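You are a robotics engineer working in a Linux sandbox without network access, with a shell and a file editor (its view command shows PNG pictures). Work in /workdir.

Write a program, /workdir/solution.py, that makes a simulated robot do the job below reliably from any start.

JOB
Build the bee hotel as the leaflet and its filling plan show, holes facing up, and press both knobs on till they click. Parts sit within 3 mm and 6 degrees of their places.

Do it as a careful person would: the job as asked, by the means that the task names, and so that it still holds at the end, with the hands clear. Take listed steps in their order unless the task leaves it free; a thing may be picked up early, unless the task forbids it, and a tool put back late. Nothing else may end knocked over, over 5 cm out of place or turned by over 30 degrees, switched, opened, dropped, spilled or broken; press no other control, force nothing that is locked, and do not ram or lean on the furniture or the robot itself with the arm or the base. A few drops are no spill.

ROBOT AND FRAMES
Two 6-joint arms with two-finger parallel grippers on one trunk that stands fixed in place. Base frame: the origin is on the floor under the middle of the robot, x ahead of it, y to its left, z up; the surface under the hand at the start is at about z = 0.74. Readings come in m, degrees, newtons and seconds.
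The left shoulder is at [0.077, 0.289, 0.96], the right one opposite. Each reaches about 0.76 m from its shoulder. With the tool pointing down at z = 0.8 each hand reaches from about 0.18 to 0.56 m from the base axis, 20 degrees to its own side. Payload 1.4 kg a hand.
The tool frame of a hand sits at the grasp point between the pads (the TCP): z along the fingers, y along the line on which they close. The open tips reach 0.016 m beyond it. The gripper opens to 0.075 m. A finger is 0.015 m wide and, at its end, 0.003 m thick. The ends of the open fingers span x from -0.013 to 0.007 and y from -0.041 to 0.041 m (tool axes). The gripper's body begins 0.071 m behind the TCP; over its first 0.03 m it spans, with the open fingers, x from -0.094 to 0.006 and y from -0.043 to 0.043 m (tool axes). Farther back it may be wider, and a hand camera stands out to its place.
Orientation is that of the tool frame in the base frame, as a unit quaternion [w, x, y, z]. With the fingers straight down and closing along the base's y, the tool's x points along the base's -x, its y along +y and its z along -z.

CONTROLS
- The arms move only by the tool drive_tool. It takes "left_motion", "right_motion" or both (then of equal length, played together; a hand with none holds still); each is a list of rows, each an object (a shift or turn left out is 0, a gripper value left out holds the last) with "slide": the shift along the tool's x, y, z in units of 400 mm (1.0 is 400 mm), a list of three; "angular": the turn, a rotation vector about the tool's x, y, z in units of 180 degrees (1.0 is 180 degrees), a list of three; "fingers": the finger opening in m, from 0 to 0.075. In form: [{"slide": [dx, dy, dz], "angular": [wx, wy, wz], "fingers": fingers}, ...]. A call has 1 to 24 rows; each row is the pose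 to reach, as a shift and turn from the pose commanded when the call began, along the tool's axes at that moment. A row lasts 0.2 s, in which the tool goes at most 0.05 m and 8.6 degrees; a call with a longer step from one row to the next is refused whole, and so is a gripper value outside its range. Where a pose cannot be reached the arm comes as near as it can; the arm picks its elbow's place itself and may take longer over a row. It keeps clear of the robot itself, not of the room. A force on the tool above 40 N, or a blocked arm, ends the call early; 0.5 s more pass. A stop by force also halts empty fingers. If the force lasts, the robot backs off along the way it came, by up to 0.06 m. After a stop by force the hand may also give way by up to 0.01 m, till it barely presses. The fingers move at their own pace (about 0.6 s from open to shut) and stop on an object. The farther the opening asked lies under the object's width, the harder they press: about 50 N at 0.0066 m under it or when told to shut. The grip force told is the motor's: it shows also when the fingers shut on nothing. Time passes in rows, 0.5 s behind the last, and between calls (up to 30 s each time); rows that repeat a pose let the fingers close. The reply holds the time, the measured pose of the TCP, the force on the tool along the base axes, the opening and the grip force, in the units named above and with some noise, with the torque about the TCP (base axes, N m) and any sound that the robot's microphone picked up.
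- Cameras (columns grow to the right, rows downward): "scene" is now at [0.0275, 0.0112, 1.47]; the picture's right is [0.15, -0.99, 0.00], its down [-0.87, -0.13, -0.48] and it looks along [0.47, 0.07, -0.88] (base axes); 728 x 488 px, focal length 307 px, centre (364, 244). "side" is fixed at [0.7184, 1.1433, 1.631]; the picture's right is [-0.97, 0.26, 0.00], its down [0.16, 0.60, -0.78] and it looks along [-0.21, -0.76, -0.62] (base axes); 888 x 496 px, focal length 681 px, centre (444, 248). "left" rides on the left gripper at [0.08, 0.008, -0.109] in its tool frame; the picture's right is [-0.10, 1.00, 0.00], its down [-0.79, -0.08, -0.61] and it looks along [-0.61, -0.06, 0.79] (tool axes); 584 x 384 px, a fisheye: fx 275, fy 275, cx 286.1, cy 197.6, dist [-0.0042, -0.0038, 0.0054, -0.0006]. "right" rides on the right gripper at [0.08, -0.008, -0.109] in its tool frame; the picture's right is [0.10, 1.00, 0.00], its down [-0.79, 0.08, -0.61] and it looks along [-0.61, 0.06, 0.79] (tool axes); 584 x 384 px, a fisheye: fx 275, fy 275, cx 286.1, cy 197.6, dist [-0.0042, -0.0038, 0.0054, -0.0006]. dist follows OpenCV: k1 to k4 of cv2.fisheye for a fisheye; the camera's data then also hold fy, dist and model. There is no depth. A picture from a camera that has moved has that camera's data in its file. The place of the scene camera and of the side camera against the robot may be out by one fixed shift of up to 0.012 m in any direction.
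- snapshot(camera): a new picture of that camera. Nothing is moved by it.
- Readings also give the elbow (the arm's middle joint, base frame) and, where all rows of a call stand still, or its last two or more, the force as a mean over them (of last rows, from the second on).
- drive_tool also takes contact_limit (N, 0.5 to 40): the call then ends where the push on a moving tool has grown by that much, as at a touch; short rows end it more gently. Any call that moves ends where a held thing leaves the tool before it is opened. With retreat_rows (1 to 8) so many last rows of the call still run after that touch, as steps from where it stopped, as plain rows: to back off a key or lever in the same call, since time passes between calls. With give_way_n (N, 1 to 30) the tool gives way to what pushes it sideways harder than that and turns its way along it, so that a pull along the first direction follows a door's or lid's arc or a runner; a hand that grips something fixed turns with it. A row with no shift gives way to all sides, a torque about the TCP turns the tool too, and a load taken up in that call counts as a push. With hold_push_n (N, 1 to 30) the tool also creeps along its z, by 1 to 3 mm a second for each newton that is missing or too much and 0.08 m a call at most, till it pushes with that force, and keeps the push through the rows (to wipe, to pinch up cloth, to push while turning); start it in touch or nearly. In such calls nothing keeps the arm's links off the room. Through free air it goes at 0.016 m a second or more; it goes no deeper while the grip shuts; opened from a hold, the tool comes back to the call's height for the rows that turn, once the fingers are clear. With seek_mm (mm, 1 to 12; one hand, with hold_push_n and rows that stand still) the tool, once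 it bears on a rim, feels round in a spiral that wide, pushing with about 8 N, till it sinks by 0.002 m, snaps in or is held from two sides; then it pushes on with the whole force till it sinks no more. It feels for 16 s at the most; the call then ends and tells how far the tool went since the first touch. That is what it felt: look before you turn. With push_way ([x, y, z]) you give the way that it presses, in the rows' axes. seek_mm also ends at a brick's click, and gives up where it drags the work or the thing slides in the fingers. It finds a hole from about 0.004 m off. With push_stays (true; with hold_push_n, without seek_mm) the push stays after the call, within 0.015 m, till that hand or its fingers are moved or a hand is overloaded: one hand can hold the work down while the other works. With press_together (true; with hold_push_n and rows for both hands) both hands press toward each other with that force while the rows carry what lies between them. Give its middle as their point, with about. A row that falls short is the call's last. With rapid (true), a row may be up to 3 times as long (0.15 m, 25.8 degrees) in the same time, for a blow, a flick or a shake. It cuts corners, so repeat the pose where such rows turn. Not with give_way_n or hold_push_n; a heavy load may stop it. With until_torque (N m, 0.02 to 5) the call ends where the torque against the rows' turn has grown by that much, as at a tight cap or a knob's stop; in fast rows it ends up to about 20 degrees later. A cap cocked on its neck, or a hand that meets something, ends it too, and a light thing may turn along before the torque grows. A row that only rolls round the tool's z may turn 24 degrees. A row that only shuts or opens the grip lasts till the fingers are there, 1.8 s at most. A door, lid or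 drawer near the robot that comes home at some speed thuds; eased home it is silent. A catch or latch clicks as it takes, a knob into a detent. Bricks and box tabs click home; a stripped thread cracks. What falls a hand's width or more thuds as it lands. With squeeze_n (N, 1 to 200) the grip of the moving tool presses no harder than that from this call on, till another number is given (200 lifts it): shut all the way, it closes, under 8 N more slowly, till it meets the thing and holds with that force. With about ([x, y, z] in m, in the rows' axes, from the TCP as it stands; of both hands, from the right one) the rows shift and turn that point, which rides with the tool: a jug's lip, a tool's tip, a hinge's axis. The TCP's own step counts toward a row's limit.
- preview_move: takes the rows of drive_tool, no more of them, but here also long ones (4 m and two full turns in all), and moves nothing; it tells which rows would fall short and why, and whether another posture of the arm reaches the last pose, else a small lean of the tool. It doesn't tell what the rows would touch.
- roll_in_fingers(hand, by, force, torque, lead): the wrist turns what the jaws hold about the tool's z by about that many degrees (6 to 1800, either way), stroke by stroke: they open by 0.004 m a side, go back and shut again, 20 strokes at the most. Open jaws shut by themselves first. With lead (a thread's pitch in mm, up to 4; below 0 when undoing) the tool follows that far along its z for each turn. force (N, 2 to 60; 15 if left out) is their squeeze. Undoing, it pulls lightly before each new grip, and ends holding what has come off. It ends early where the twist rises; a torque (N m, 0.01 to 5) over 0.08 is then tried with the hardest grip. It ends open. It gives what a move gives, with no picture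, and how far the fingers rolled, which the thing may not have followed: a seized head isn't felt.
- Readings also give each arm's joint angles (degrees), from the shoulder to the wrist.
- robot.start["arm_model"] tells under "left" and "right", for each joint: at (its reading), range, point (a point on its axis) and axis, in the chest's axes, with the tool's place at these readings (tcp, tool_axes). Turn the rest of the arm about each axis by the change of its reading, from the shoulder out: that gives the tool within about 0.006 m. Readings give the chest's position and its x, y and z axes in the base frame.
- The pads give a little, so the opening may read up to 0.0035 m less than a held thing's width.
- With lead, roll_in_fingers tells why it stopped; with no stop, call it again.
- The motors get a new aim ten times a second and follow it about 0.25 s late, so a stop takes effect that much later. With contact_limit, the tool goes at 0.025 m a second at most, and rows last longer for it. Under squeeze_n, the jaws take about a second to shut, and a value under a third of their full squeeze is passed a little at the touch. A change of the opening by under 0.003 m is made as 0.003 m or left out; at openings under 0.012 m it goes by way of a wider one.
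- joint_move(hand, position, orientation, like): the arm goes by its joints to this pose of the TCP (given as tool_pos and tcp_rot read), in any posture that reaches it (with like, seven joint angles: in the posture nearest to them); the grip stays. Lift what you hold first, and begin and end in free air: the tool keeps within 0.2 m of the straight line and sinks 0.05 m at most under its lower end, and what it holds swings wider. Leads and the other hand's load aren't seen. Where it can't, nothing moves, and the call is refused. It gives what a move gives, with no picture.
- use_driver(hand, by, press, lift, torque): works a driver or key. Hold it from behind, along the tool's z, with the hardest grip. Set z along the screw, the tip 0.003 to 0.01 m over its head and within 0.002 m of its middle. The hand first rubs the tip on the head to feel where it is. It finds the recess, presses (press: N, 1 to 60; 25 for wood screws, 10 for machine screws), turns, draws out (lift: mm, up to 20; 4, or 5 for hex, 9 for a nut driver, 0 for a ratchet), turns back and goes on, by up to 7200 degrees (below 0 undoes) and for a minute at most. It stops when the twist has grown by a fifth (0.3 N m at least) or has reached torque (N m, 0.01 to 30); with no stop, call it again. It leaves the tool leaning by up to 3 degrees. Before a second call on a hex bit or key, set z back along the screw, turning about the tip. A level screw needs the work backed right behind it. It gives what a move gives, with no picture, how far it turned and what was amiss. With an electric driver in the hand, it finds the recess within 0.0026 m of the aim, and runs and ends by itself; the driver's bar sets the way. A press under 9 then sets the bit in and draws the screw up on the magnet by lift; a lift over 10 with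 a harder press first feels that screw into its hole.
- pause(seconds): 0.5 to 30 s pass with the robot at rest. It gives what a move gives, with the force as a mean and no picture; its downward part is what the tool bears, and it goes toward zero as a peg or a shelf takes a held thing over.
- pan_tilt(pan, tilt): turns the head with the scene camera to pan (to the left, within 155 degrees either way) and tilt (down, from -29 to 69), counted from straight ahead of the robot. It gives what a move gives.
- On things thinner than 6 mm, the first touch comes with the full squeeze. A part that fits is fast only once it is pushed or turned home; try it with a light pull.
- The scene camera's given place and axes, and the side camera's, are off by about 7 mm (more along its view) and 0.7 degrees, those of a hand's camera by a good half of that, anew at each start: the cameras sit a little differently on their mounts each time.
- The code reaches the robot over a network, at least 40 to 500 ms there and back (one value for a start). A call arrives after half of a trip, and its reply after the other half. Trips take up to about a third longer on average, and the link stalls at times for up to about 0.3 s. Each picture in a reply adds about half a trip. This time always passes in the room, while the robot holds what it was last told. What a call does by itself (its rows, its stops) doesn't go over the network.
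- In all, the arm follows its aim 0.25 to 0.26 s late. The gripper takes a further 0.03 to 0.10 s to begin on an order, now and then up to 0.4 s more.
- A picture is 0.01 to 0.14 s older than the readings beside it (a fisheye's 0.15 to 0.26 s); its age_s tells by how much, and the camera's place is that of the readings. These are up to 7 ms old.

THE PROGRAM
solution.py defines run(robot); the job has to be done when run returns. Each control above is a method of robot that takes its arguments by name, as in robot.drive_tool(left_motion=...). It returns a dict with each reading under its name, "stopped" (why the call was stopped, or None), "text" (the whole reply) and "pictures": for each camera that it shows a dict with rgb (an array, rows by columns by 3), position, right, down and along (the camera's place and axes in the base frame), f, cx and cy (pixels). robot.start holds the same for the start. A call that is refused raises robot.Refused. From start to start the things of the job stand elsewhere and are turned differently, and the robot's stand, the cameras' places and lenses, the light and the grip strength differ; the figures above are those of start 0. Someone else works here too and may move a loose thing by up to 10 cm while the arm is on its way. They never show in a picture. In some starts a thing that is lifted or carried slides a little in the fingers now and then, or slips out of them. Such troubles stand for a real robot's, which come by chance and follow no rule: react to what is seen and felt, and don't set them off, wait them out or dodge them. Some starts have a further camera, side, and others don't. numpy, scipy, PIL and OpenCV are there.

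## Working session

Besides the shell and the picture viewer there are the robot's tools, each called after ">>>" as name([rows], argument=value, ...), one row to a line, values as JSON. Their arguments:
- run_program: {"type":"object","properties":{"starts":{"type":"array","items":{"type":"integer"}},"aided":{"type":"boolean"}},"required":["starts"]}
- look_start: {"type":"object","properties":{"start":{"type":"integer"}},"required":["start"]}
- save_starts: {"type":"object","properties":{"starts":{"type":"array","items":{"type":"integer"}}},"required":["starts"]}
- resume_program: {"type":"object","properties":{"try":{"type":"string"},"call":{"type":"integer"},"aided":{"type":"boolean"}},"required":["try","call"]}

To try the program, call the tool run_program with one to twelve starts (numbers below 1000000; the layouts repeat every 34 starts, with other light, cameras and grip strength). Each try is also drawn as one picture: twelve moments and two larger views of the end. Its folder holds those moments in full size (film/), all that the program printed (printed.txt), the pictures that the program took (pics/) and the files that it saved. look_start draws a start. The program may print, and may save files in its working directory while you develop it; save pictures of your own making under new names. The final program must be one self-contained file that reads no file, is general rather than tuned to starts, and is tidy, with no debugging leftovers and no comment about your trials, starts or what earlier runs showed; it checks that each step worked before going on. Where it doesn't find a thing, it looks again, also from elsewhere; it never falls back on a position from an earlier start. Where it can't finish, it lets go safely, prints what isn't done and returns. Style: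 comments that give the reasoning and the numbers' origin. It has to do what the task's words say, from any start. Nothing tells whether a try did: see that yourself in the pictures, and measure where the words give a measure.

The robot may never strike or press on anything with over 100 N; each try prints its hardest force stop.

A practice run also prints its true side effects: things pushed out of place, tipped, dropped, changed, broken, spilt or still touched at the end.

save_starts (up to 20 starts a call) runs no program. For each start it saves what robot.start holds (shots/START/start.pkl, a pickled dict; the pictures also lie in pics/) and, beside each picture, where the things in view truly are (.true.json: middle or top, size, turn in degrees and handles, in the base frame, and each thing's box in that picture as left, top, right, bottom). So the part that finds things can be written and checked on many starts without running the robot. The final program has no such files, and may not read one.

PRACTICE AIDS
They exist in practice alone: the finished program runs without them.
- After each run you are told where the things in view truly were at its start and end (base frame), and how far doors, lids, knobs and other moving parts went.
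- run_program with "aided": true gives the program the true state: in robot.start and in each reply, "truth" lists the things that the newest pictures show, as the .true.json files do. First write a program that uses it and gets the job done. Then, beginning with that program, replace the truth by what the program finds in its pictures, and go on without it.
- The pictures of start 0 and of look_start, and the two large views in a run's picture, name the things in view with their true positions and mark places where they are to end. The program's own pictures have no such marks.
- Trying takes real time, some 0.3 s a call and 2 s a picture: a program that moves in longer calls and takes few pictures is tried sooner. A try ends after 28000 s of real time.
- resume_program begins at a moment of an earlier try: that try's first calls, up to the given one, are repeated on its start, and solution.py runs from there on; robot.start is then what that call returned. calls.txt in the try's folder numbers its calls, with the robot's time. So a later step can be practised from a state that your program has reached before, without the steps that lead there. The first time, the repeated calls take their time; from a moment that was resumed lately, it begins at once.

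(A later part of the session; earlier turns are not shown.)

```bash
cd /workdir; cat src/60_map.py src/65_eyes.py
```

```text
# ---------------------------------------------------------------------------------------------
# The map: where the arms, the cameras and the things truly are.  Every picture ties a camera to
# a thing, so one Kalman filter over all of them both finds the things and calibrates the arms.
# ---------------------------------------------------------------------------------------------

# The joints' zeros are off anew at each start: most at the wrist, which gives the task's
# "2 to 6 degrees" at the fingertips.
ZERO_DOUBT = np.array([0.8, 0.8, 0.8, 1.8, 1.8, 1.8]) * DEG


class Map:
    """A tree of poses.  Its roots are the base frame (None) and the two hands."""

    def __init__(self):
        self.parent, self.local, self.slot = {}, {}, {}
        self.cov = np.zeros((0, 0))
        self.angles, self.zero = {}, {}
        for hand in SIDE:
            self.angles[hand], self.zero[hand] = np.zeros(6), np.zeros(6)
            self.allot(hand, np.diag(ZERO_DOUBT ** 2))

    def allot(self, name, doubt):
        if name not in self.slot:
            self.slot[name] = slice(len(self.cov), len(self.cov) + 6)
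            self.cov = np.pad(self.cov, (0, 6))
        slot = self.slot[name]
        self.cov[slot] = self.cov[:, slot] = 0
        self.cov[slot, slot] = doubt

    def add(self, name, parent, T, doubt):
        """Enters a pose in its parent's frame, forgetting whatever was known of it."""
        self.parent[name], self.local[name] = parent, T
        self.allot(name, doubt)

    def loosen(self, name, doubt):
        self.cov[self.slot[name], self.slot[name]] += doubt

    def arm_moved(self, hand, angles):
        """The gears' play takes a new seat whenever a joint stirs, and flex grows with the way."""
        way = abs(angles - self.angles[hand])
        self.loosen(hand, np.diag((0.08 * DEG) ** 2 * (np.minimum(way / (0.5 * DEG), 1) + way / (25 * DEG))))
        self.angles[hand] = angles

    def pose(self, name):
        if name is None:
            return np.eye(4)
        if name in SIDE:
            return forward(name, self.angles[name] + self.zero[name])
        return self.pose(self.parent[name]) @ self.local[name]

    def sway(self, name):
        """How the errors of all entries move this one, in the base frame."""
        sway = np.zeros((6, len(self.cov)))
        while name is not None and name not in SIDE:
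            sway[:, self.slot[name]] = adjoint(self.pose(name))
            name = self.parent[name]
        if name is not None:
            sway[:, self.slot[name]] = joint_motions(name, self.angles[name] + self.zero[name])
        return sway

    def between(self, origin, name):
        """A pose as seen from the origin, and how the errors move it along its own axes."""
        T = self.pose(name)
        return inv(self.pose(origin)) @ T, adjoint(inv(T)) @ (self.sway(name) - self.sway(origin))

    def expect(self, origin, name):
        T, sway = self.between(origin, name)
        return T, sway @ self.cov @ sway.T

    def expect_at(self, origin, T):
        """The same for a pose that is given in the base frame."""
        sway = adjoint(inv(T)) @ self.sway(origin)
        return inv(self.pose(origin)) @ T, sway @ self.cov @ sway.T

    def hang(self, name, parent):
        """Gives an entry a new parent, as when it is gripped or let go, without moving it."""
        T, sway = self.between(parent, name)
        change = np.eye(len(self.cov))
        change[self.slot[name]] = sway
        self.parent[name], self.local[name], self.cov = parent, T, change @ self.cov @ change.T

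    def learn(self, origin, name, T, weight, pull=np.zeros(6)):
        """Takes in a measure of a pose, as normal equations (weight, pull) about T."""
        expected, sway = self.between(origin, name)
        gain = self.cov @ sway.T @ np.linalg.inv(np.eye(6) + weight @ sway @ self.cov @ sway.T)
        step = gain @ (weight @ motion_of(inv(expected) @ T) + pull)
        self.cov = self.cov - gain @ weight @ sway @ self.cov
        self.cov = (self.cov + self.cov.T) / 2
        for entry, slot in self.slot.items():
            if entry in SIDE:
                self.zero[entry] = self.zero[entry] + step[slot]
            else:
                self.local[entry] = self.local[entry] @ motion(step[slot])


# ---------------------------------------------------------------------------------------------
# Looking: keeps the map true to what the cameras show.
# ---------------------------------------------------------------------------------------------

# Large things come first, since they hide the small ones and share their colours.
KIT = ["leaflet", "plan", "house", "rack", *RACK_SLOTS, "guard", "clay", "reeds 1", "reeds 2", "reeds 3",
       "log 1", "log 2", "block 1", "block 2", "block 3", "knob 1", "knob 2"]
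SYMMETRY = {"long": 2, "short": 2, "guard": 2, "block": 4, "clay": 4, "log": 24, "reeds": 24, "knob": 24}
# Which end has holes and within what radius; the most texture that a plain end shows there, and the
# least that a drilled one does (the spread of the brightness's logarithm at the scale of the holes).
DRILLED = {"knob": (-1, 7 * MM, 0.08, 0.1), **dict.fromkeys(("block", "clay", "log"), (1, 15 * MM, 0.024, 0.032))}
GOOD_MATCH = 0.55                               # true fits reach 0.7 to 0.95, false ones about 0.3
SLOT_PLAY = spread((3, 0.8, 0.3), (1.5, 0.2, 0.5))          # of a board in the rack


def is_small(name):
    return SYMMETRY.get(kind_of(name), 1) > 2


def is_upright(T):
    return T[2, 2] > np.cos(8 * DEG)


def is_near(A, B):
    """Within the task's 3 mm and 6 degrees, as far as a picture can tell."""
    error = motion_of(inv(A) @ B)
    return np.linalg.norm(error[:3]) < 3.5 * MM and np.linalg.norm(error[3:]) < 6 * DEG


def on_table(name, shift, yaw, T=np.eye(4)):
    """The doubt, in millimetres and degrees, of a thing at T that can only slide on a level top."""
    back = adjoint(pose(R=T[:3, :3].T))
    spins_unseen = SYMMETRY.get(kind_of(name)) == 24 and abs(T[2, 2]) > 0.9
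    return back @ spread((shift, shift, 0.4), (0.2, 0.2, 0.2 if spins_unseen else yaw)) @ back.T


def best_fit(view, shape, expected, doubt, screens):
    """A square seen askew fits badly in many ways, so a doubtful yaw is tried in three steps."""
    if doubt[5, 5] < (15 * DEG) ** 2:
        return Fit(view, shape, expected, doubt, screens)
    narrower = np.diag([1, 1, 1, 1, 1, 10 * DEG / np.sqrt(doubt[5, 5])])
    return max((Fit(view, shape, expected @ pose(R=turn(2, yaw * DEG)), narrower @ doubt @ narrower, screens)
                for yaw in (0, 30, -30)), key=lambda fit: fit.match)


class Eyes:
    def __init__(self, robot, world):
        self.robot, self.world, self.arms = robot, world, {}
        self.known, self.seen_close = ["robot"], set()
        self.once_lost = {}                     # parts that went missing, and where each was last for sure
        self.front = WORK_AREA[0][0]            # x of the table's near edge
        self.before = None                      # the scene camera's first view since a part was set down
        self.random = np.random.default_rng(0)
        world.add("robot", None, np.eye(4), spread(0, 0))
        for hand in SIDE:                       # the mounts' errors are twice as large along the view
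            world.add(hand + " camera", hand, MOUNT[hand], spread((4, 4, 8), 0.45))

    def picture(self, camera):
        picture = self.robot.snapshot(camera=camera)["pictures"][camera]
        view = View(picture, camera + " camera")
        if view.camera not in self.world.slot:
            self.world.add(view.camera, None, camera_pose(picture), spread((10, 10, 15), 0.9))
        note_state(self)  #dbg
        return view

    def forget(self, name):
        if name in self.known:
            if name in self.seen_close or name not in self.once_lost:
                self.once_lost[name] = self.world.pose(name)
            self.known.remove(name)
            self.seen_close.discard(name)
            self.world.hang(name, None)

    def held_by(self, holder):
        return tuple(name for name in self.known if self.world.parent[name] == holder)

    def shape(self, name):
        parts = IN_RACK if name == "rack" and name not in self.known else {
            part: self.world.local[part] for part in self.held_by(name)}
        own = SHAPES[kind_of(name)]
        return Group([(own, np.eye(4))] + [(SHAPES[kind_of(part)], T) for part, T in parts.items()]) if parts else own

    def bodies(self, without=()):
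        return [(SHAPES[kind_of(name)], self.world.pose(name)) for name in self.known if name not in without]

    def screens(self, view, without):
        back = inv(self.world.pose(view.camera))
        grippers = [(gripper_shape(round(arm.width, 3))[0], arm.tool) for arm in self.arms.values()]
        return [(shape, back @ T, 1.5 * MM) for shape, T in self.bodies(without) + grippers]

    def take_in(self, view, name, fit):
        """No shape is modelled perfectly: a fit is held no truer than 0.6 % of its distance."""
        ray = np.r_[inv(fit.pose)[:3, 3], 0, 0, 0]
        blur = spread(0.15, 0.2) + 0.006 ** 2 * np.outer(ray, ray)
        soften = np.linalg.inv(np.eye(6) + fit.weight @ blur)
        self.world.learn(view.camera, name, fit.pose, soften @ fit.weight, soften @ fit.pull)

    def fit(self, view, name, leeway):
        expected, doubt = self.world.expect(view.camera, name)
        return best_fit(view, self.shape(name), expected, 2 * doubt + leeway + spread(0.7, 0.4),
                        self.screens(view, (name, *self.held_by(name))))

    def measure(self, view, name, *leeways, least=GOOD_MATCH):
        """Looks for a thing where it is expected, and allowing for each of the leeways in which it
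        may have shifted.  A shift is believed only if it fits clearly better."""
        best, best_leeway = self.fit(view, name, 0), 0
        for leeway in leeways:
            if best.match < 0.85:
                fit = self.fit(view, name, leeway)
                if fit.match > best.match + 0.06:
                    best, best_leeway = fit, leeway
        note_fit(self, view, name, best, best_leeway)  #dbg
        if best.match < least:
            return False
        self.world.loosen(name, best_leeway)
        self.take_in(view, name, best)
        self.seen_close.add(name)
        return True

    def measure_house(self, view):
        """Under its parts and the guard's mesh a true fit falls to 0.6; a false one stays near 0.1."""
        return self.measure(view, "house", on_table("house", 8, 4), least=0.45)

    def in_sight(self, view, name):
        T, shape = self.world.between(view.camera, name)[0], SHAPES[kind_of(name)]
        shows = view.shows(T, shape.outline(inv(T)[:3, 3])[0], self.screens(view, (name,)))
        return shows.sum() > max(0.35 * len(shows), 2 * FEWEST_SAMPLES)

    def measure_fingers(self, view, hand):
        """The fingers' outlines tell how the camera truly sits on its mount."""
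        expected, doubt = self.world.expect(view.camera, hand)
        fit = Fit(view, gripper_shape(round(self.arms[hand].width, 4))[1], expected, doubt + spread(0.5, 0.3))
        note_fit(self, view, hand, fit, 0)  #dbg
        if fit.match >= GOOD_MATCH:
            self.take_in(view, hand, fit)

    def measure_around(self, view):
        """Refines the things near a hand that only the scene camera has seen so far."""
        places = {name: self.world.between(view.camera, name)[0] for name in self.known[1:]}
        for name in sorted(places, key=lambda name: np.linalg.norm(places[name][:3, 3])):
            T = places[name]
            in_view = view.usable[view.index(view.project(T[:3, 3]))] and np.linalg.norm(T[:3, 3]) < 0.42
            if in_view and name not in (*self.seen_close, "leaflet", "plan") and not self.world.parent[name]:
                self.measure(view, name)

    def pattern(self, name):
        if name == "rack":
            return rack_pattern(self.held_by(name) if name in self.known else RACK_SLOTS)
        return PATTERNS[kind_of(name)]

    def still_there(self, view, colours, name):
        T = self.world.pose(name)
        if is_upright(T):
            T = facing_away(T[:3, 3], colours.camera[:3, 3]) if is_small(name) else T
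            if colours.scores(self.pattern(name), pose(patch([-5, 0, 5], [-5, 0, 5], [0])) @ T).max() < 0.4:
                return False
        return self.fit(view, name, spread(2, 1)).match > 0.5

    def find(self, view, colours, name, doubtful):
        """Searches the whole table for a thing: by colour first, then by the edges of the best few."""
        if is_small(name):
            poses = facing_away(table_points(5), colours.camera[:3, 3])
        else:
            poses = pose(table_points(12)[:, None], turn(2, np.arange(0, 360, 10) * DEG)).reshape(-1, 4, 4)
        poses, scores = colours.best(self.pattern(name), poses)
        without = {*doubtful, *(part for holder in doubtful for part in self.held_by(holder))}

        def has_room(T):                        # else it is off the table, or a known thing seen over again
            room = clearance(self.bodies(without), T[..., None, :3, 3] * [1, 1, 0] + (TABLE + 16 * MM) * UP)
            return (room > (6 if kind_of(name) == "knob" else 14) * MM) & (T[..., 0, 3] > self.front)

        free, shape = has_room(poses) & (scores > 0.25), self.shape(name)
        doubt = on_table(name, 6, 25 if is_small(name) else 4)
        least = 0.88 if name in self.once_lost else GOOD_MATCH     # a fallen knob matches 0.8 of an upright one
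        best, best_merit = None, 0
        while free.any() and scores[free][0] + 0.6 > best_merit + 0.1:
            T, score = poses[free][0], scores[free][0]
            expected, camera_doubt = self.world.expect_at(view.camera, T)
            fit = best_fit(view, shape, expected, doubt + np.diag(np.diag(camera_doubt) * [0, 0, 1, 1, 1, 0]),
                           self.screens(view, without))
            seen = self.world.pose(view.camera) @ fit.pose
            if fit.match > least and score + 0.6 * fit.match > best_merit and has_room(seen):
                best, best_merit = (T, fit, seen), score + 0.6 * fit.match
            free &= np.linalg.norm(poses[:, :3, 3] - T[:3, 3], axis=1) > 25 * MM
        if best is None:
            return False
        T, fit, seen = best
        self.world.add(name, None, pose(T[:3, 3], turn(2, yaw_of(seen))), on_table(name, 100, 30))
        self.take_in(view, name, fit)
        self.seen_close.discard(name)
        note_fit(self, view, name, fit, best_merit)  #dbg
        if name == "rack" and name not in self.known:
            for divider, T in IN_RACK.items():
                self.world.add(divider, name, T, SLOT_PLAY)
                self.known.append(divider)
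        if name == "house" and name not in self.known:
            self.front = T[0, 3] - HOUSE_TO_FRONT
        if name not in self.known:
            self.known.append(name)
        return True

    def find_house(self, camera):
        view = self.picture(camera)
        return self.find(view, Colours(view, self.world.pose(view.camera)), "house", ["house"])

    def find_in_rack(self, view, name):
        """A board that slips from the fingers may fall back into a slot."""
        if name not in RACK_SLOTS or "rack" not in self.known:
            return False
        taken = [self.world.local[board][1, 3] for board in self.held_by("rack")]
        for T in sorted(IN_RACK.values(), key=lambda T: abs(T - IN_RACK[name]).max()):
            self.world.add(name, "rack", T, 4 * SLOT_PLAY)
            if all(abs(T[1, 3] - y) > 20 * MM for y in taken) and self.fit(view, name, 0).match > 0.7:
                self.known.append(name)
                return True
        return False

    def find_in_house(self, view, name, seats):
        """Little shows of a part in the house, so it is only tried in the seats and where it was last.
        Unless it sits truly in a seat, it counts as loose."""
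        house = self.world.between(view.camera, "house")[0]
        for T in (*seats, inv(self.world.pose("house")) @ self.once_lost[name]):
            fit = Fit(view, SHAPES[kind_of(name)], house @ T, spread(1.5, 1.5), self.screens(view, ()))
            note_fit(self, view, name, fit, 0)  #dbg
            if fit.match > GOOD_MATCH:
                self.world.add(name, "house", inv(house) @ fit.pose, spread(1, 1))
                self.known.append(name)
                if self.check_ends(view, name) and not any(is_near(seat, self.world.local[name]) for seat in seats):
                    self.world.hang(name, None)
                note("in house", part=name, parent=self.world.parent[name], off=off(inv(house @ T) @ fit.pose))  #dbg
                return True
        return False

    def clues(self, name, colours):
        return Clues(colours, name, self.screens(colours.view, ()))

    def find_fallen(self, name, clues, last):
        """Takes the scene camera's clues and then a hand's, the newest last.  Enters the pose that
        they bear out best, and tells how well the hand's views do so: up to 1, wrong poses about 0.3."""
        shape, newest, found = SHAPES[kind_of(name)], clues[-1], []
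        for flat in (True, False):
            for T, score in zip(*fallen_poses(name, clues, self.bodies(), last, flat, self.random)):
                doubt = on_table(name, 4, 6, T) if flat else spread(4, 5)
                expected, camera_doubt = self.world.expect_at(newest.view.camera, T)
                fit = Fit(newest.view, shape, expected, doubt + camera_doubt, newest.screens)
                seen = inv(newest.back) @ fit.pose if fit.match > GOOD_MATCH else T
                far, *near = [clue.support(Fit(clue.view, shape, clue.back @ seen, spread(2.5, 2), clue.screens))
                              for clue in clues[:-1]] + [newest.support(fit)]
                # Six freedoms fit better than three, and most things come to lie flat.
                support = np.mean(near) * (1 + nearness(T[:3, 3], last)) / 2
                found.append((0.4 * score + support + 0.3 * far + 0.2 * flat, support, T, doubt, fit))
        merit, support, T, doubt, fit = max(found, key=lambda entry: entry[0])
        self.world.add(name, None, T, doubt)
        if fit.match > GOOD_MATCH:
            self.take_in(newest.view, name, fit)
        note_fit(self, newest.view, name, fit, 0); note("fallen", part=name, merit=support * 100, flat=doubt[2, 2] != 16e-6, at=put(self.world.pose(name), middle_of(name)) / MM, z=self.world.pose(name)[:3, 2])  #dbg
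        return support

    def check_ends(self, view, name):
        """The outline of a filling or a knob is much the same either way up, but only one end has
        holes.  False if the map had the ends mixed up, which is then put right."""
        if kind_of(name) not in DRILLED:
            return True
        drilled_end, radius, plain, drilled = DRILLED[kind_of(name)]
        T, middle, across = self.world.between(view.camera, name)[0], middle_of(name), np.linspace(-24, 24, 72)
        facing = unit(inv(T)[:3, 3] - middle)[2]
        end = patch(across, across, [0]) + 2 * middle * (facing > 0)
        inner = np.hypot(end[:, 0], end[:, 1]) < radius
        if abs(facing) < 0.4 or not view.shows(T, 1.2 * (end[inner] - middle) + middle, self.screens(view, (name,))).all():
            return True
        pixels = view.project(put(T, end)).reshape(72, 72, 2).astype(np.float32)
        light = np.log(cv2.remap(view.image, pixels, None, cv2.INTER_LINEAR).sum(2) + 18)
        texture = (cv2.GaussianBlur(light, (0, 0), 1.5) - cv2.GaussianBlur(light, (0, 0), 4)).ravel()[inner].std()
        note("ends", part=name, facing=facing * 100, ratio=texture * 1000)  #dbg
        if texture > plain if facing * drilled_end > 0 else texture < drilled:
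            return True
        T = self.world.pose(name) @ upside_down(name)
        self.world.add(name, None, T, on_table(name, 2, 2, T) + spread(1, 1))
        return False

    def survey(self, camera):
        """Looks for all that is not on the map.  The scene camera, which has the whole table in
        view while the arms are parked, also checks that the rest is still where it was."""
        view = self.picture(camera)
        colours = Colours(view, self.world.pose(view.camera), self.before if camera == "scene" else None)
        if camera == "scene":
            self.before = self.before or view
        else:
            colours.claim(gripper_shape(0.075)[0], self.world.pose(camera))
        doubtful = [name for name in KIT if name not in self.known or (
            camera == "scene" and not self.world.parent[name] and not self.still_there(view, colours, name))]
        for name in KIT:
            if name not in doubtful and self.world.parent[name] not in doubtful:
                colours.claim(SHAPES[kind_of(name)], self.world.pose(name))
        for name in list(doubtful):
            if camera == "scene" and name in self.once_lost and name not in self.known:
                continue                        # from so far off, a fallen part can pass for an upright one
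            if (name in self.held_by("rack") or name not in self.known and self.find_in_rack(view, name)
                    or self.find(view, colours, name, doubtful)):
                doubtful.remove(name)
                colours.camera = self.world.pose(view.camera)
                for part in (name, *self.held_by(name)):
                    colours.claim(SHAPES[kind_of(part)], self.world.pose(part))
        for name in doubtful:                   # neither there nor standing elsewhere: hidden, or else knocked over
            if name in self.known and is_small(name) and (self.in_sight(view, name) or clearance(
                    self.bodies([name]), put(self.world.pose(name), middle_of(name)[None])) < 0):
                self.forget(name)
        if doubtful: note("missing", text=str(doubtful))  #dbg
        return colours
```

```bash
cd /workdir; cat src/70_arm.py src/80_plan.py
```

```text
# ---------------------------------------------------------------------------------------------
# Driving an arm.  Its joints are springs with friction, so each is told to go as much farther as
# friction and load will hold it back.  Moves are planned in the joints and end slowly, since a
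# joint that arrives fast coasts on by a few millimetres.
# ---------------------------------------------------------------------------------------------

STIFFNESS = np.array([80, 80, 80, 10, 10, 10])              # N m per radian, from pressing on the table
# From the lag of the readings behind the commands.  The second and third rows are for each metre
# of lever that the hand has on the joint.
FRICTION = np.array([0.25, 0.05, 0.38, 0.46, 0.42, 0.32]) * DEG
LOADED_FRICTION = np.array([0, 1.94, 0, 1.02, 0, 0]) * DEG
SAG = np.array([0, 0.52, 0, 0.88, 0, 0]) * DEG
BACKLASH = np.array([0.14, 0, 0, 0, 0, 0]) * DEG            # gravity keeps the other gears seated
ROW_SHIFT, ROW_TURN = 0.036, 6 * DEG                        # short of a row's limits, to leave room for the lead
FAST, STEADY, SLOW, CREEP = 1.0, 0.45, 0.1, 0.05            # top speeds, in such rows


class Setback(Exception):
    """A step did not work out; the robot gets clear, looks afresh and goes on from what it sees."""


def strides(hand, way):
    """The length of each step of a way in the joints, in full rows."""
    tools = forward(hand, way)
    turns = Rotation.from_matrix(tools[1:, :3, :3] @ np.swapaxes(tools[:-1, :3, :3], 1, 2)).magnitude()
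    turns = np.maximum(turns, abs(np.diff(way, axis=0)).max(1))
    shifts = np.linalg.norm(np.diff(tools[:, :3, 3], axis=0), axis=1)
    return np.maximum(shifts / ROW_SHIFT, turns / ROW_TURN) + 1e-6


def paced(length, top):
    """Fractions of a way (its length in full rows) after each row: gentle off, gentler in."""
    count = 2
    while True:
        k = np.minimum(np.arange(count), 20)
        steps = np.minimum(top, np.minimum(0.08 * 1.8 ** k, 0.02 * 1.55 ** k[::-1]))
        if steps.sum() >= length:
            return np.cumsum(steps) / steps.sum()
        count += 1


class Arm:
    def __init__(self, robot, hand, world):
        self.robot, self.hand, self.world = robot, hand, world
        self.motors, self.seat, self.sounds = None, np.zeros(6), ""
        self.read(robot.start)
        self.aim, self.goal = self.motors, self.angles      # what the robot was told; where that should lead
        self.lean = np.zeros(6)                             # the way each joint last slid, from -1 to 1
        self.trim = np.zeros(6)                             # what the lead proved to lack in this posture
        self.weight, self.push = 0.0, 0.0                   # newtons borne, and pressed down with
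        self.opening = min(self.width, 0.075)

    def read(self, reply):
        w, x, y, z = reply[self.hand + "_tcp_rot"]
        motors = inverse(self.hand, pose(reply[self.hand + "_tool_pos"], Rotation.from_quat([x, y, z, w]).as_matrix()))
        if self.motors is not None:
            self.seat = np.clip(self.seat + motors - self.motors, -BACKLASH, BACKLASH)
        self.motors, self.angles, self.reply = motors, motors - self.seat, reply
        self.width = reply[self.hand + "_width"]
        self.sounds += str(reply.get("heard") or "")
        self.world.arm_moved(self.hand, self.angles)

    @property
    def tool(self):
        return self.world.pose(self.hand)

    def angles_for(self, T):
        """The readings at which the tool truly is at T, or as near as the joints' ranges allow."""
        return np.clip(inverse(self.hand, T, 19 * DEG) - self.world.zero[self.hand], Q_LOW - DEG, Q_HIGH + DEG)

    def lead(self, q, push):
        """How far ahead the joints are aimed: against friction, and to bear the load or to press."""
        lever = levers(self.hand, q, forward(self.hand, q)[:3, 3])[2]
        friction = FRICTION + BACKLASH + LOADED_FRICTION * abs(lever)
        return friction * self.lean + (SAG + (self.weight - push) / STIFFNESS) * lever + self.trim

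    def follow(self, way, top=FAST, opening=None, touching=False):
        """Goes through the angles in way: from the reading, or, when touching, from the last goal."""
        if not touching:
            self.trim = np.zeros(6)
        way = np.vstack([self.goal if touching else self.angles, way])
        lengths = np.r_[0, np.cumsum(strides(self.hand, way))]
        marks = paced(lengths[-1], top) * lengths[-1]
        aims, self.goal = [self.aim], way[0]
        for q in np.transpose([np.interp(marks, lengths, joint) for joint in way.T]):
            self.lean = np.clip(self.lean + (q - self.goal) / (0.05 * DEG), -1, 1)
            aim, self.goal = q + self.lead(q, self.push), q
            # Where a joint turns back its lead changes sides, and the row may grow too long.
            rows = 1 + int(strides(self.hand, np.array([aims[-1], aim]))[0] / 1.3)
            aims.extend(np.linspace(aims[-1], aim, rows + 1)[1:])
        self.send(aims[1:], opening)

    def press(self, push):
        """Changes the downward push by two newtons a row, and holds it for a moment."""
        pushes = np.linspace(self.push, push, 2 + int(abs(push - self.push) / 2))[1:]
        self.push = push
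        self.send([self.goal + self.lead(self.goal, push) for push in (*pushes, push, push)])

    def send(self, aims, opening=None):
        self.opening = self.opening if opening is None else opening
        for first in range(0, len(aims), 24):
            some = aims[first:first + 24]
            steps = [motion_of(T) for T in inv(forward(self.hand, self.aim)) @ forward(self.hand, np.array(some))]
            rows = [{"slide": (step[:3] / 0.4).tolist(), "angular": (step[3:] / np.pi).tolist(),
                     "fingers": float(self.opening)} for step in steps]
            try:
                self.read(self.robot.drive_tool(**{self.hand + "_motion": rows}))
                trouble = self.reply["stopped"] or ("out of reach" if "out of reach" in self.reply["text"] else "")
            except self.robot.Refused as refusal:
                trouble = str(refusal)
            self.aim = some[-1]
            if trouble:
                note("SHORT", text=trouble[:90] + str(self.reply.get(self.hand + " hand fell short", "")), _text=self.reply["text"])  #dbg
                self.aim, self.goal, self.lean, self.push = self.motors, self.angles, np.zeros(6), 0.0
                if not self.reply["stopped"]:               # a stop makes the reading the command by itself
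                    self.get_free()
                raise Setback(f"the {self.hand} arm's move was cut short ({trouble.split(';')[0]})")

    def grip(self, opening):
        self.send([self.aim] * 3, opening)

    def synchronise(self):
        """Rows count from the last command, which only a move by the joints sets outright."""
        T = forward(self.hand, self.aim)
        x, y, z, w = Rotation.from_matrix(T[:3, :3]).as_quat().tolist()
        try:
            self.read(self.robot.joint_move(hand=self.hand, position=T[:3, 3].tolist(), orientation=[w, x, y, z],
                                            like=self.reply[self.hand + "_joint angles"]))
        except self.robot.Refused:                          # the aim is then off by the lead, till next time
            return False
        return True

    def get_free(self):
        """Too near the robot's body, an arm may only move away: back along its fingers, or ahead."""
        ahead = self.tool[0, :3]
        for way in (-UP, ahead - UP, ahead):
            if self.synchronise():
                return
            self.read(self.robot.drive_tool(**{self.hand + "_motion": [{"slide": (unit(way) * 0.02 / 0.4).tolist()}]}))
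            self.aim, self.goal = self.motors, self.angles


# ---------------------------------------------------------------------------------------------
# Planning grips.  A grip is the tool's pose in the part's frame.  Its pitch and hand must serve
# both where the part is taken and where it goes; its yaw may differ by the part's symmetry.
# ---------------------------------------------------------------------------------------------

SAFE_HEIGHT = TABLE + 150 * MM                  # clears the knobs on their pegs by a centimetre
PITCHES = np.array([-15, -5, 5, 15, 24, 32, 40, 48, 57]) * DEG
TURNING_PITCHES = np.array([-48, -40, -32, -22, 0, 22, 32, 40, 48]) * DEG      # over a part that lies on its side
PAD = np.array([-1, 0, 7]) * MM                 # the middle of the pads' ends
TIPS = np.array([[-3, 0, 16], [7, 0, 16]]) * MM

# For each kind: its width, the fingertips' height on it, and its weight in newtons.  The heights
# keep the tips 3 to 5 mm over what lies below them: the house's rim, the guard's bar, the table.
GRIPPING = {"long": (12 * MM, 38 * MM, 0.7), "short": (12 * MM, 38 * MM, 0.7), "guard": (14.2 * MM, 16 * MM, 0.7),
            "block": (44 * MM, 65 * MM, 1.0), "clay": (44 * MM, 65 * MM, 2.0), "log": (44 * MM, 65 * MM, 0.8),
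            "reeds": (43 * MM, 65 * MM, 0.4), "knob": (24 * MM, 3 * MM, 0.1)}
# For turning a part over: how far up it the pads go when they come from its top or from its bottom.
# A board that lies flat is taken by the tab between its notches.
TURNING = {"long": (47, 53), "short": (13, 13), "knob": (15, 8), **dict.fromkeys(("block", "clay", "log", "reeds"), (67, 18))}
TAB, TAB_GAP = 43.6 * MM, 5.5 * MM               # the gap puts the fingers in the middle of the notches
# Between a pad and the part: as the fingers come down on it (less where room is short), and leave it.
WIDE_GAP, NARROW_GAP, LEAVE_GAP = 9 * MM, 4.5 * MM, 2.5 * MM


def symmetries(name):
    count = SYMMETRY[kind_of(name)]
    return pose(R=turn(2, np.arange(count) * 2 * np.pi / count))


class Grips:
    """The tool's poses in a part's frame, by pitch and by yaw, and how well each pitch suits.  Where
    the fingers come down askew, at the aims, the pads square the part up as they shut."""

    def __init__(self, kind, tools, width, liking, gaps=(WIDE_GAP, NARROW_GAP), aims=None):
        self.poses = symmetries(kind) @ tools[:, None]
        self.aims = self.poses if aims is None else symmetries(kind) @ aims[:, None]
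        self.width, self.liking, self.gaps = width, liking, gaps


def tips_at(height, R):
    """Tool poses with the pads over the origin and the lower edge of the tips at this height."""
    return pose(np.c_[-(R @ PAD)[:, :2], height - (R @ TIPS.T)[:, 2].min(-1)], R)


@functools.lru_cache(None)
def upright_grips(kind):
    width, height, _ = GRIPPING[kind]
    return Grips(kind, tips_at(height, tool_turned(0, PITCHES)), width, -0.03 * abs(PITCHES / DEG - 15))


@functools.lru_cache(None)
def turning_grips(kind):
    """The fingers come down aslant on a lying part, so that they are as much aslant once it stands."""
    lie, pitches = lies_of(kind)[1], np.tile(TURNING_PITCHES, 2)
    R = tool_turned(np.repeat([90, -90], len(TURNING_PITCHES)) * DEG, pitches)
    from_top = np.round(-R[:, :, 2] @ lie[:3, 2], 3)
    pads = put(lie, np.interp(np.sign(from_top), (-1, 1), TURNING[kind][::-1])[:, None] * MM * UP)
    tools = inv(lie) @ pose(pads * [1, 1, 0]) @ tips_at(max(pads[0, 2] - 11 * MM, 3 * MM), R)
    width, gap = (TAB, TAB_GAP) if SYMMETRY[kind] == 2 else (GRIPPING[kind][0], WIDE_GAP)
    return Grips(kind, tools, width, -0.05 * abs(abs(pitches) / DEG - 40), (gap, NARROW_GAP))


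@functools.lru_cache(None)
def rescue_grips(kind):
    """All the grips for a fallen part.  The last kind serves where room or reach is short."""
    if kind == "guard":
        return [upright_grips(kind)]
    upright, turning = upright_grips(kind), turning_grips(kind)
    if SYMMETRY[kind] == 2:                     # on the rack's teeth a board stands only 17 mm over its neighbour
        return [upright, turning, Grips(kind, shifted(upright.poses[:, 0], 10 * MM * UP), upright.width, upright.liking - 1)]
    # Leaning by 25 degrees about a filling's axis, or across a knob's, gives 0.1 m more reach.
    askew = pose(middle_of(kind), turn(1 if kind == "knob" else 2, np.array([-25, 25]) * DEG)) @ pose(-middle_of(kind))
    tools = backed_off(turning.poses[:, 0], 0 if kind == "knob" else 5 * MM)
    return [upright, turning, Grips(kind, np.tile(tools, (2, 1, 1)), turning.width, np.tile(turning.liking, 2) - 2, [15 * MM],
                                    (askew[:, None] @ tools).reshape(-1, 4, 4))]


def hand_balls(opening):
    """The hand as balls in the tool's frame: the camera, the wrist, the body and the fingers' edges."""
    balls = [(80, 0, -110, 27), (52, 0, -125, 20), (22, 0, -135, 22), (-44, 0, -160, 36)]
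    balls += [(x, y, z, 18) for x in (-78, -45, -12) for y in (-27, 0, 27) for z in (-89, -125)]
    balls += [(-94, y, -56, 0) for y in np.linspace(-48, 48, 5)]        # its tail, which touches first when it leans back
    for z, back, out in ((3, -14, 4.6), (-5, -21, 6), (-14, -29, 7.6), (-30, -44, 14), (-46, -58, 21), (-62, -72, 28)):
        balls += [(x, s * (opening / 2 / MM + out), z, 0) for x in np.linspace(back, 7, 3) for s in (1, -1)]
    balls = np.array(balls) * MM
    return balls[:, :3], balls[:, 3]


def fingertips(opening):
    """The ends of the fingers, which are meant to come within 3 mm of things."""
    return np.array([(x, s * (opening / 2 / MM + out), z) for s in (1, -1)
                     for x, out, z in ((-3, 2.3, 16), (7, 2.3, 16), (-14, 4.6, 3), (7, 4.6, 3), (-21, 6, -5))]) * MM


@functools.lru_cache(None)
def part_points(kind):
    """Points round the underside and the top of a part: what may strike as it is carried."""
    corners = SHAPES[kind].corners
    rim = corners[ConvexHull(corners[:, :2]).vertices] * [1, 1, 0]
    rim = np.vstack([np.linspace(a, b, 1 + int(np.linalg.norm(b - a) / (35 * MM)), endpoint=False)
                     for a, b in zip(rim, np.roll(rim, 1, 0))])
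    return np.vstack([rim, rim + 2 * middle_of(kind)])


def hand_clearance(bodies, tools, opening):
    points, radii = hand_balls(opening)
    return clearance(bodies, put(tools, points), radii)


def backed_off(tools, distance):
    return pose(-tools[..., :3, 2] * np.asarray(distance)[..., None]) @ tools


def way_out(tools, count=10):
    """Back along the fingers, in even steps, till their tips are at the safe height."""
    distance = np.maximum(SAFE_HEIGHT + 17 * MM - tools[..., 2, 3], 0.04) / -tools[..., 2, 2]
    return backed_off(tools[..., None, :, :], distance[..., None] * np.linspace(0, 1, count))


def way_up(tools, bottom, count=10):
    """Straight up, till the underside of the held part is at the safe height."""
    return pose(np.linspace(0, SAFE_HEIGHT - bottom, count)[:, None] * UP) @ tools[..., None, :, :]


def joint_merit(takes, leaves):
    """A grip is as good as its worse end; the better end settles ties."""
    return np.minimum(takes, leaves) + 0.1 * (takes + leaves)


def route(hand, start, end, bodies, load):
    """A way in the joints between two high poses that does not sag, drawn in if it must be."""
    best, best_room = None, -np.inf
    for drawn in (0, 0.08, 0.16):
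        way = np.linspace(start, end, 30)
        tools = forward(hand, way)
        arc = np.sin(np.linspace(0, np.pi, 30))
        tools[:, 2, 3] = np.maximum(tools[:, 2, 3], np.linspace(*tools[[0, -1], 2, 3], 30)) + arc * drawn / 4
        tools[:, :2, 3] -= (arc * drawn)[:, None] * unit(tools[:, :2, 3] - arm_base(hand)[:2])
        way[1:-1] = nearest_angles(hand, tools[1:-1])
        tools = forward(hand, way[3:-3])
        room = min(hand_clearance(bodies, tools, 0.06).min(), clearance(bodies, put(tools, load)).min())
        if room > best_room:
            best, best_room = way, room
        if room > 7 * MM:
            break
    return best
```

```bash
cd /workdir; cat src/82_hand.py src/86_insert.py
```

```text
# ---------------------------------------------------------------------------------------------
# A hand: an arm with its camera and the map.  Only one hand is over the table at a time.
# ---------------------------------------------------------------------------------------------

LEAST_MARGIN = -1.5                                         # the soft arm and the pads give that much
ENOUGH_MERIT = 3                                            # of a grip: twice the error of a slow move
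MOST_MISS = 8 * MM                                          # thrice the usual error of a slow move
PARK = np.array([100, -10, 5, -10, 0, 0]) * DEG             # swung out to the side, off the table


def sliding(grip, drop, swivel):
    """The doubt of a held part, which its weight may draw down between the pads, or swivel there.
    The camera sees the pads edge on, and could not tell a shift along them from these two."""
    level = unit(np.cross(grip[:3, 1], UP))
    pads = adjoint(pose(put(grip, PAD), np.c_[level, np.cross(UP, level), UP]))
    return pads @ spread((0.6, 0.6, drop), (0.4, swivel, 0.4)) @ pads.T


class Hand(Arm):
    def __init__(self, robot, hand, eyes):
        super().__init__(robot, hand, eyes.world)
        self.eyes, eyes.arms[hand] = eyes, self
        self.least_margin = LEAST_MARGIN
        self.gripped, self.gripped_width = None, 0.0        # the held part's pose and width when the fingers shut

    @property
    def part(self):
        return next(iter(self.eyes.held_by(self.hand)), None)

    # -- Moves in free air

    def travel(self, angles, opening=None):
        load = put(self.world.local[self.part], part_points(kind_of(self.part))) if self.part else TIPS
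        zero = self.world.zero[self.hand]
        way = route(self.hand, self.angles + zero, angles + zero, self.eyes.bodies([self.part]), load)
        self.follow(way[1:] - zero, opening=opening)

    def glide(self, top, *tools):
        """In straight lines through tool poses nearby."""
        way = [blend(A, B, t) for A, B in zip((self.tool, *tools), tools) for t in np.linspace(0, 1, 9)[1:]]
        self.follow(self.angles_for(np.array(way)), top)

    def miss(self, tool):
        return np.linalg.norm(self.tool[:3, 3] - tool[:3, 3])

    def bottom(self):
        return lowest(self.part, self.world.pose(self.part)) if self.part else put(self.tool, TIPS)[:, 2].min()

    def rise(self):
        self.follow(self.angles_for((way_up(self.tool, self.bottom()) if self.part else way_out(self.tool))[1:]), STEADY)

    def park(self):
        parked = PARK * [SIDE[self.hand], 1, 1, 1, 1, 1]
        if abs(self.angles - parked).max() > 5 * DEG:
            self.travel(parked)

    def face(self, point, swing=0.0):
        """Holds the camera high, toward a point on the table, and swung round that point."""
        way = (point - arm_base(self.hand)) * [1, 1, 0]
        at = arm_base(self.hand) + unit(way) * np.clip(np.linalg.norm(way) - 0.08, 0.23, 0.45)
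        pitch = np.interp(np.linalg.norm(way), (0.2, 0.36, 0.54, 0.7), (-8, 20, 20, 40)) * DEG
        tool = pose(at, tool_turned(np.arctan2(way[1], way[0]), pitch))
        self.travel(self.angles_for(pose(point, turn(2, swing)) @ pose(-point) @ tool), 0.075)

    def calibrate(self):
        """One look at its own fingers and at the house takes out most of an arm's errors."""
        self.face(self.world.pose("house")[:3, 3])
        view = self.eyes.picture(self.hand)
        self.eyes.measure_fingers(view, self.hand)
        if not self.eyes.measure(view, "house"):
            raise Setback(f"the {self.hand} hand does not see the house")
        self.eyes.measure_around(view)

    # -- Rating grips

    def joint_room(self, tools):
        return slack(inverse(self.hand, tools) - self.world.zero[self.hand]) / DEG

    def free_room(self, tools, opening, bodies):
        """In millimetres.  The robot keeps clear of itself by its readings, errors and all."""
        as_read = forward(self.hand, self.angles_for(tools))
        return np.minimum(hand_clearance(bodies, tools, opening),
                          hand_clearance([(KEPT_CLEAR, np.eye(4))], as_read, opening)) / MM

    def rate(self, name, place, grips, width, gap, straight):
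        """The worst margin, in millimetres of room or degrees of joint range, that each grip has at a
        place: on the empty hand's way, and on the loaded one's, which must begin with a straight rise."""
        tools, bodies, kind = place @ grips, self.eyes.bodies([name]), kind_of(name)
        margins = self.joint_room(np.array([tools, shifted(tools, UP * straight), backed_off(tools, 25 * MM)])).min(0)
        tips = clearance([*bodies, (SHAPES[kind], place)], put(tools, fingertips(width + 2 * gap)))
        margins = np.minimum(margins, 5 * tips / MM)
        some = margins > self.least_margin
        if some.any():
            empty = forward(self.hand, nearest_angles(self.hand, way_out(tools[some])))
            loaded = forward(self.hand, nearest_angles(self.hand, way_up(tools[some], lowest(name, place))))
            room = np.minimum(self.free_room(empty, width + 2 * gap, bodies), self.free_room(loaded, width, bodies))
            parts = loaded @ inv(grips[some])[:, None]
            risen = parts[..., 2, 3] > place[2, 3] + straight + 10 * MM
            room = np.where(risen, np.minimum(room, clearance(bodies, put(parts, part_points(kind))) / MM + 4), room)
            margins[some] = np.minimum(margins[some], room.min(-1))
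        return np.where(margins > self.least_margin, margins, margins - 20)

    def taking(self, name, place, aims, grips):
        """Margins with the usual gap and, if need be, with the narrow one, which is then a margin itself."""
        margins = [self.rate(name, place, aims, grips.width, grips.gaps[0], 25 * MM)]
        for gap in grips.gaps[1:]:
            if margins[0].max() < gap / MM:
                margins.append(np.minimum(self.rate(name, place, aims, grips.width, gap, 25 * MM), gap / MM))
        return np.array(margins)

    # -- Taking and letting go

    def sight(self, part):
        """A part that has fallen may also be tilted, or the other way up, and must match more closely."""
        view, fell = self.eyes.picture(self.hand), part in self.eyes.once_lost
        if not self.eyes.in_sight(view, part):
            return
        if self.world.parent[part] == "rack":
            self.eyes.measure(view, "rack", on_table("rack", 8, 4))
        leeways = [on_table(part, 10, 20 if is_small(part) else 5, self.world.pose(part))] + [spread(4, 6)] * fell
        if not self.eyes.measure(view, part, *leeways, least=GOOD_MATCH + 0.12 * fell):
            self.eyes.forget(part)
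            raise Setback(f"{part} is not where it was")
        if fell and not self.eyes.check_ends(view, part):
            raise Setback(f"{part} has its holes at the other end")
        self.eyes.measure_around(view)

    def grasp(self, part, grips, pitch):
        margins = self.taking(part, self.world.pose(part), grips.aims[pitch], grips)
        if margins.max() < self.least_margin:
            raise Setback(f"there is no room to take {part}")
        narrow, yaw = np.unravel_index(margins.argmax(), margins.shape)
        gap, aim, width = grips.gaps[narrow], grips.aims[pitch, yaw], grips.width
        if narrow: note("approach", n=narrow, margin=margins.max())  #dbg

        def target():
            return self.world.pose(part) @ aim

        self.travel(self.angles_for(way_out(target())[-1]), width + 2 * gap)
        self.sight(part)
        self.glide(FAST, backed_off(target(), 36 * MM))
        self.sight(part)
        self.glide(SLOW, target())
        if self.miss(target()) > MOST_MISS:
            self.eyes.forget(part)
            raise Setback(f"something keeps the hand from {part}")
        self.grip(0)
        note("grip", part=part, width=self.width / MM, off=off(inv(target()) @ self.tool))  #dbg
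        if abs(self.width - width) > 5 * MM:
            self.eyes.forget(part)
            self.grip(min(max(self.width, width) + 2 * gap, 0.075))
            raise Setback(f"the fingers missed {part}")
        # The pads have centred the part and squared it up; along them it stays as it was met.
        missed = motion_of(self.world.between(self.hand, part)[0] @ aim) * [1, 0, 1, 0, 1, 0]
        self.gripped = motion(missed) @ inv(grips.poses[pitch, yaw])
        self.gripped_width, self.weight = width, GRIPPING[kind_of(part)][2]
        self.world.add(part, self.hand, self.gripped, spread(1, 1))
        self.eyes.seen_close.add(part)

    def measure_held(self, view):
        """Starts from the pose at the grip each time: like pictures have like errors, which would add up."""
        mount = self.world.local[view.camera]
        screens = [(gripper_shape(round(self.width, 3))[0], inv(mount), 0.0)]
        swivel = 1 if kind_of(self.part) == "knob" else 7   # a knob is too light for it, and its dome hardly shows it
        fit, loose = (Fit(view, SHAPES[kind_of(self.part)], inv(mount) @ self.gripped,
                          sliding(inv(self.gripped), *doubt), screens) for doubt in ((4, 1), (9, swivel)))
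        if loose.match > fit.match + 0.08:
            fit = loose
        note_fit(self.eyes, view, self.part, fit, 0); note("held", part=self.part, loose=fit is loose, off=off(inv(self.gripped) @ mount @ fit.pose))  #dbg
        if fit.match > GOOD_MATCH:
            self.world.add(self.part, self.hand, mount @ fit.pose, spread(1, 1))

    def has_slid(self):
        """Whether the part hangs by under half of its grip, and would swivel at a touch."""
        return (inv(self.gripped) @ self.world.local[self.part])[2, 3] < -11 * MM

    def check_grip(self):
        """Strikes a part from the map if the fingers have shut where it was."""
        if self.part and self.width < self.gripped_width - 5 * MM:
            self.eyes.forget(self.part)
            self.weight = 0.0
        return self.part is not None

    def let_go(self, holder, T, doubt):
        self.world.add(self.part, holder, T, doubt)
        self.weight = 0.0
        self.grip(self.width + 2 * LEAVE_GAP + 1.5 * MM)    # the pads spring back by that much
        self.rise()


# ---------------------------------------------------------------------------------------------
# Putting a part in.  The gaps, 0.7 to 1.2 mm a side, are no wider than the arm's errors, so a
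# part goes in leaning: its lowest corner dips well inside the opening, is swept into the
# opening's corner, and the part is stood up as it sinks.  The arm's springs take up the rest.
# ---------------------------------------------------------------------------------------------

# For each kind: the leading corner, and keys of the way in.  A key is the corner's shift from its
# place (x, y, and z from where it meets the rim; mm), the lean toward x and y, and the yaw.
# The sweeps overshoot by 4 to 6 mm, which presses with about 1 N; the house slides at 3 N.
STRAIGHT_IN = (0, 0), [(0, 0, 5, 0, 0, 0), (0, 0, -5, 0, 0, 0)]
CORNER_FIRST = [(-3.7, -3.7, 5, 7, 7, 0), (-3.7, -3.7, -5, 7, 7, 0), (4, 4, -8, 7, 7, 0), (3, 3, -13, 4, 4, 0),
                (1, 1, -20, 0, 0, 0)]
ENTRIES = {
    # One end finds its groove; the other is lowered over the middle of its own, and swung home.
    "long": ((86, 6), [(-3.8, -3.3, 5, 4.5, 22, 0), (-3.8, -3.3, -3.5, 4.5, 22, 0), (2, -1.5, -4.5, 4.5, 22, 0),
                       (3, 7, -7, 4.5, 22, 0.8), (7, 7, -8, 4.5, 22, 1.6), (7, 6, -8, -0.3, 22, 1.6),
                       (7, 7, -9, -0.6, 22, -0.7), (4, 5, -13, 0, 10, -0.2), (0, 0, -20, 0, 0, 0)]),
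    # One end slides down the wall, which leads the notches over the long dividers one by one.
    "short": ((80, 0), [(-3, 0, 5, 5, 0, 0), (-3, 0, -3, 5, 0, 0), (5, 0, -5, 5, 0, 0), (4, 0, -18, 5, 0, 0),
                        (1, 0, -22, 0, 0, 0)]),
    "block": ((22, 22), CORNER_FIRST), "clay": ((22, 22), CORNER_FIRST),
    "log": ((15.6, 15.6), CORNER_FIRST), "reeds": ((15.2, 15.2), CORNER_FIRST),
    "guard": STRAIGHT_IN, "knob": STRAIGHT_IN,              # the pegs' rounded tops lead them
}
PRESSES = (4, 8, 12, 15, 19, 24, 30)                        # newtons; push fits take up to 30


class Seat:
    """A place for a part: a level frame on a holder (None is the table), how far over that the part
    first meets anything, and how it is to lie there.  It may be let go leaning, and then settles."""

    def __init__(self, kind, T, entry=0.0, holder="house", lie=np.eye(4), lean=0.0):
        self.kind, self.pose, self.entry, self.holder, self.lie = kind, T, entry, holder, lie
        leaning = pose(R=turn(0, lean))
        self.leaning = shifted(leaning, (lowest(kind, lie) - lowest(kind, leaning @ lie)) * UP)
        self.snaps = kind == "knob" and holder is not None

    def is_filled(self, eyes):
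        """Only a part that is seated hangs on the house in the map; seats lie 58 mm apart or more."""
        return any(np.linalg.norm(eyes.world.local[part][:3, 3] - self.pose[:3, 3]) < 20 * MM
                   for part in eyes.held_by("house") if kind_of(part) == self.kind)

    def margins(self, hand, name, grips, width):
        place = hand.world.pose(self.holder) @ self.pose @ self.leaning @ self.lie
        margins = hand.rate(name, place, grips, width, LEAVE_GAP, self.entry + 8 * MM)
        if self.snaps:                          # a nearly straight elbow sticks and slips by more than a knob forgives
            return np.minimum(margins, np.maximum(inverse(hand.hand, place @ grips)[..., 2] / DEG + 46, 0))
        return margins


class Insertion:
    """Brings the part in a hand's fingers into a seat and lets it go there."""

    def __init__(self, hand, seat):
        self.hand, self.seat, self.part = hand, seat, hand.part
        self.eyes, self.world = hand.eyes, hand.world
        self.corner, self.keys = ENTRIES[seat.kind] if seat.holder else STRAIGHT_IN
        self.spin, self.sides, self.key = np.eye(4), (1, 1), np.zeros(6)
        self.led = []                                       # the corners that have led so far

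    def place(self):
        return self.world.pose(self.seat.holder) @ self.seat.pose @ self.seat.leaning

    def grip(self):
        return inv(self.world.local[self.part])

    def tools(self, keys):
        """Tool poses for keys, mirrored so that the corner on the chosen sides leads."""
        sx, sy = self.sides
        keys = np.asarray(keys, float) * [sx, sy, 1, sx, sy, sx * sy]
        corner = np.r_[np.multiply(self.corner, self.sides), 0] * MM
        x, y, yaw = np.moveaxis(keys[..., 3:] * DEG, -1, 0)
        part = pose(corner + keys[..., :3] * MM + UP * self.seat.entry, turn(2, yaw) @ turn(1, x) @ turn(0, -y))
        return self.place() @ part @ pose(-corner) @ self.spin @ self.grip()

    def room(self, sides):
        self.sides, bodies = sides, self.eyes.bodies([self.part])
        tools = self.tools(self.keys)
        return min(self.hand.joint_room(tools).min(), self.hand.free_room(tools, self.hand.width, bodies).min())

    def height(self):
        """Of the part over the rim, in millimetres."""
        note("at", part=self.part, off=off(inv(self.place()) @ self.world.pose(self.part) @ inv(self.spin)), force=self.hand.reply[self.hand.hand + "_wrist_force"])  #dbg
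        return ((self.world.pose(self.part) @ inv(self.spin))[2, 3] - self.place()[2, 3] - self.seat.entry) / MM

    def look(self):
        """Measures the part in the fingers and the house in one picture.  False if the house has moved."""
        view = self.eyes.picture(self.hand.hand)
        self.hand.measure_held(view)
        if self.seat.holder and self.hand.has_slid():
            raise Setback(f"{self.part} has slid in the fingers")
        if not self.seat.holder or self.eyes.measure_house(view):
            return True
        if not self.eyes.find_house("scene"):
            self.eyes.find_house(self.hand.hand)
        return False

    def lead_through(self, keys, top):
        keys = np.vstack([self.key, keys])
        steps = np.vstack([np.linspace(a, b, 6)[1:] for a, b in zip(keys, keys[1:])])
        self.hand.follow(self.hand.angles_for(self.tools(steps)), top, touching=True)
        self.key = keys[-1]

    def hover(self):
        """True once at the first key.  Each attempt leads with another corner, as far as there is room."""
        turns = symmetries(self.part)
        margins = self.seat.margins(self.hand, self.part, turns @ self.grip(), self.hand.gripped_width)
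        if margins.max() < -2 and self.seat.holder:
            raise Setback(f"this grip on {self.part} does not suit its place")
        self.spin = self.seat.lie @ turns[margins.argmax()]
        seated = self.place() @ self.spin @ self.grip()
        self.hand.travel(self.hand.angles_for(way_up(seated, self.place()[2, 3])[-1]))
        if not self.look():
            return False
        rooms = {sides: self.room(sides) for sides in itertools.product((1, -1), repeat=2)}
        fitting = [sides for sides in rooms if rooms[sides] >= min(ENOUGH_MERIT, max(rooms.values()))]
        self.sides = max(fitting, key=lambda sides: (-self.led.count(sides), rooms[sides]))
        self.led.append(self.sides)
        self.key = np.array(self.keys[0])
        note("hover", sides=self.sides, room=rooms[self.sides])  #dbg
        self.hand.glide(STEADY, shifted(self.tools(self.key), 10 * MM * UP))
        if not self.look():
            return False
        # What the arm lacks after this slow descent it would also lack in the next.
        self.hand.glide(SLOW, shifted(self.tools(self.key), 7 * MM * UP), self.tools(self.key))
        self.hand.trim = self.hand.goal - self.hand.angles
        note("trim", trim=self.hand.trim / DEG * 10, miss=self.hand.miss(self.tools(self.key)) / MM)  #dbg
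        return self.hand.miss(self.tools(self.key)) < MOST_MISS or not self.seat.holder

    def jiggle(self, height, radius):
        """Two circles with a little twist, leaning on whatever is in the way with under 2 N."""
        note("wiggle")  #dbg
        angle = np.linspace(0, 4 * np.pi, 17)
        size = radius * np.minimum(1, np.minimum(angle, angle[::-1]))
        self.lead_through(np.c_[size * np.cos(angle), size * np.sin(angle), np.full(17, height - 4.5),
                                np.zeros((17, 2)), 0.2 * size * np.sin(1.5 * angle)], SLOW)

    def enter(self):
        """True once the part is down; a knob need only be over its peg, since it is pressed later."""
        floor = -self.seat.entry / MM
        down = -2.5 if self.seat.snaps else floor + 2.5
        self.height()  #dbg
        self.lead_through(self.keys[1:], CREEP)
        radii, before = [4.5, 7], floor
        while (height := self.height()) > down and self.seat.holder:
            if height < max(self.key[2] + 3, before - 8):   # it has followed, or lags but still sinks
                self.lead_through([[0, 0, max(height - 20, floor - 4), 0, 0, 0]], SLOW)
            elif height < min(floor + 7, -12):              # nothing is there to stop it but the floor
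                break
            elif radii:
                self.jiggle(height, radii.pop(0))
            else:
                return False
            before = height
        return True

    def press_home(self):
        """Presses harder and harder; true if the click is heard."""
        try:
            self.lead_through([[0, 0, -self.seat.entry / MM, 0, 0, 0]], CREEP)
            for push in PRESSES:
                if "snap" not in self.hand.sounds:
                    self.hand.press(push)
                    self.height()  #dbg
            self.hand.press(0)
        except Setback:                                     # a hard push may end as "blocked"
            if "snap" not in self.hand.sounds and not self.hand.check_grip():
                raise
        return "snap" in self.hand.sounds

    def release(self):
        """Lets go, and checks from above that the part sits within the task's 3 mm and 6 degrees."""
        seat, seated = self.seat, self.seat.pose @ self.spin
        self.hand.let_go(seat.holder, seated, spread(1, 1) if seat.holder else on_table(self.part, 2, 2, seated))
        view = self.eyes.picture(self.hand.hand)
        if seat.holder:
            self.eyes.measure_house(view)
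        if self.eyes.measure(view, self.part, spread((2, 2, 10), 3)):
            self.eyes.before = None
        note("placed", part=self.part, off=off(inv(seated) @ self.world.local[self.part]))  #dbg
        # A click is surer than a picture, and a pull on a knob that is fast would lift the house.
        if seat.holder and not seat.snaps and not is_near(seated, self.world.local[self.part]):
            self.eyes.forget(self.part)                     # it is looked at again, and taken out if need be
            raise Setback(f"{self.part} does not seem to be seated")

    def carry_out(self):
        self.hand.sounds = ""
        for _ in range(4):
            home = self.hover() and self.enter() and (not self.seat.snaps or self.press_home())
            self.world.loosen("house", spread((1, 1, 0), (0, 0, 0.5)))
            if home:
                return self.release()
            note("retry")  #dbg
            self.hand.rise()
        raise Setback(f"{self.part} does not go in")
```

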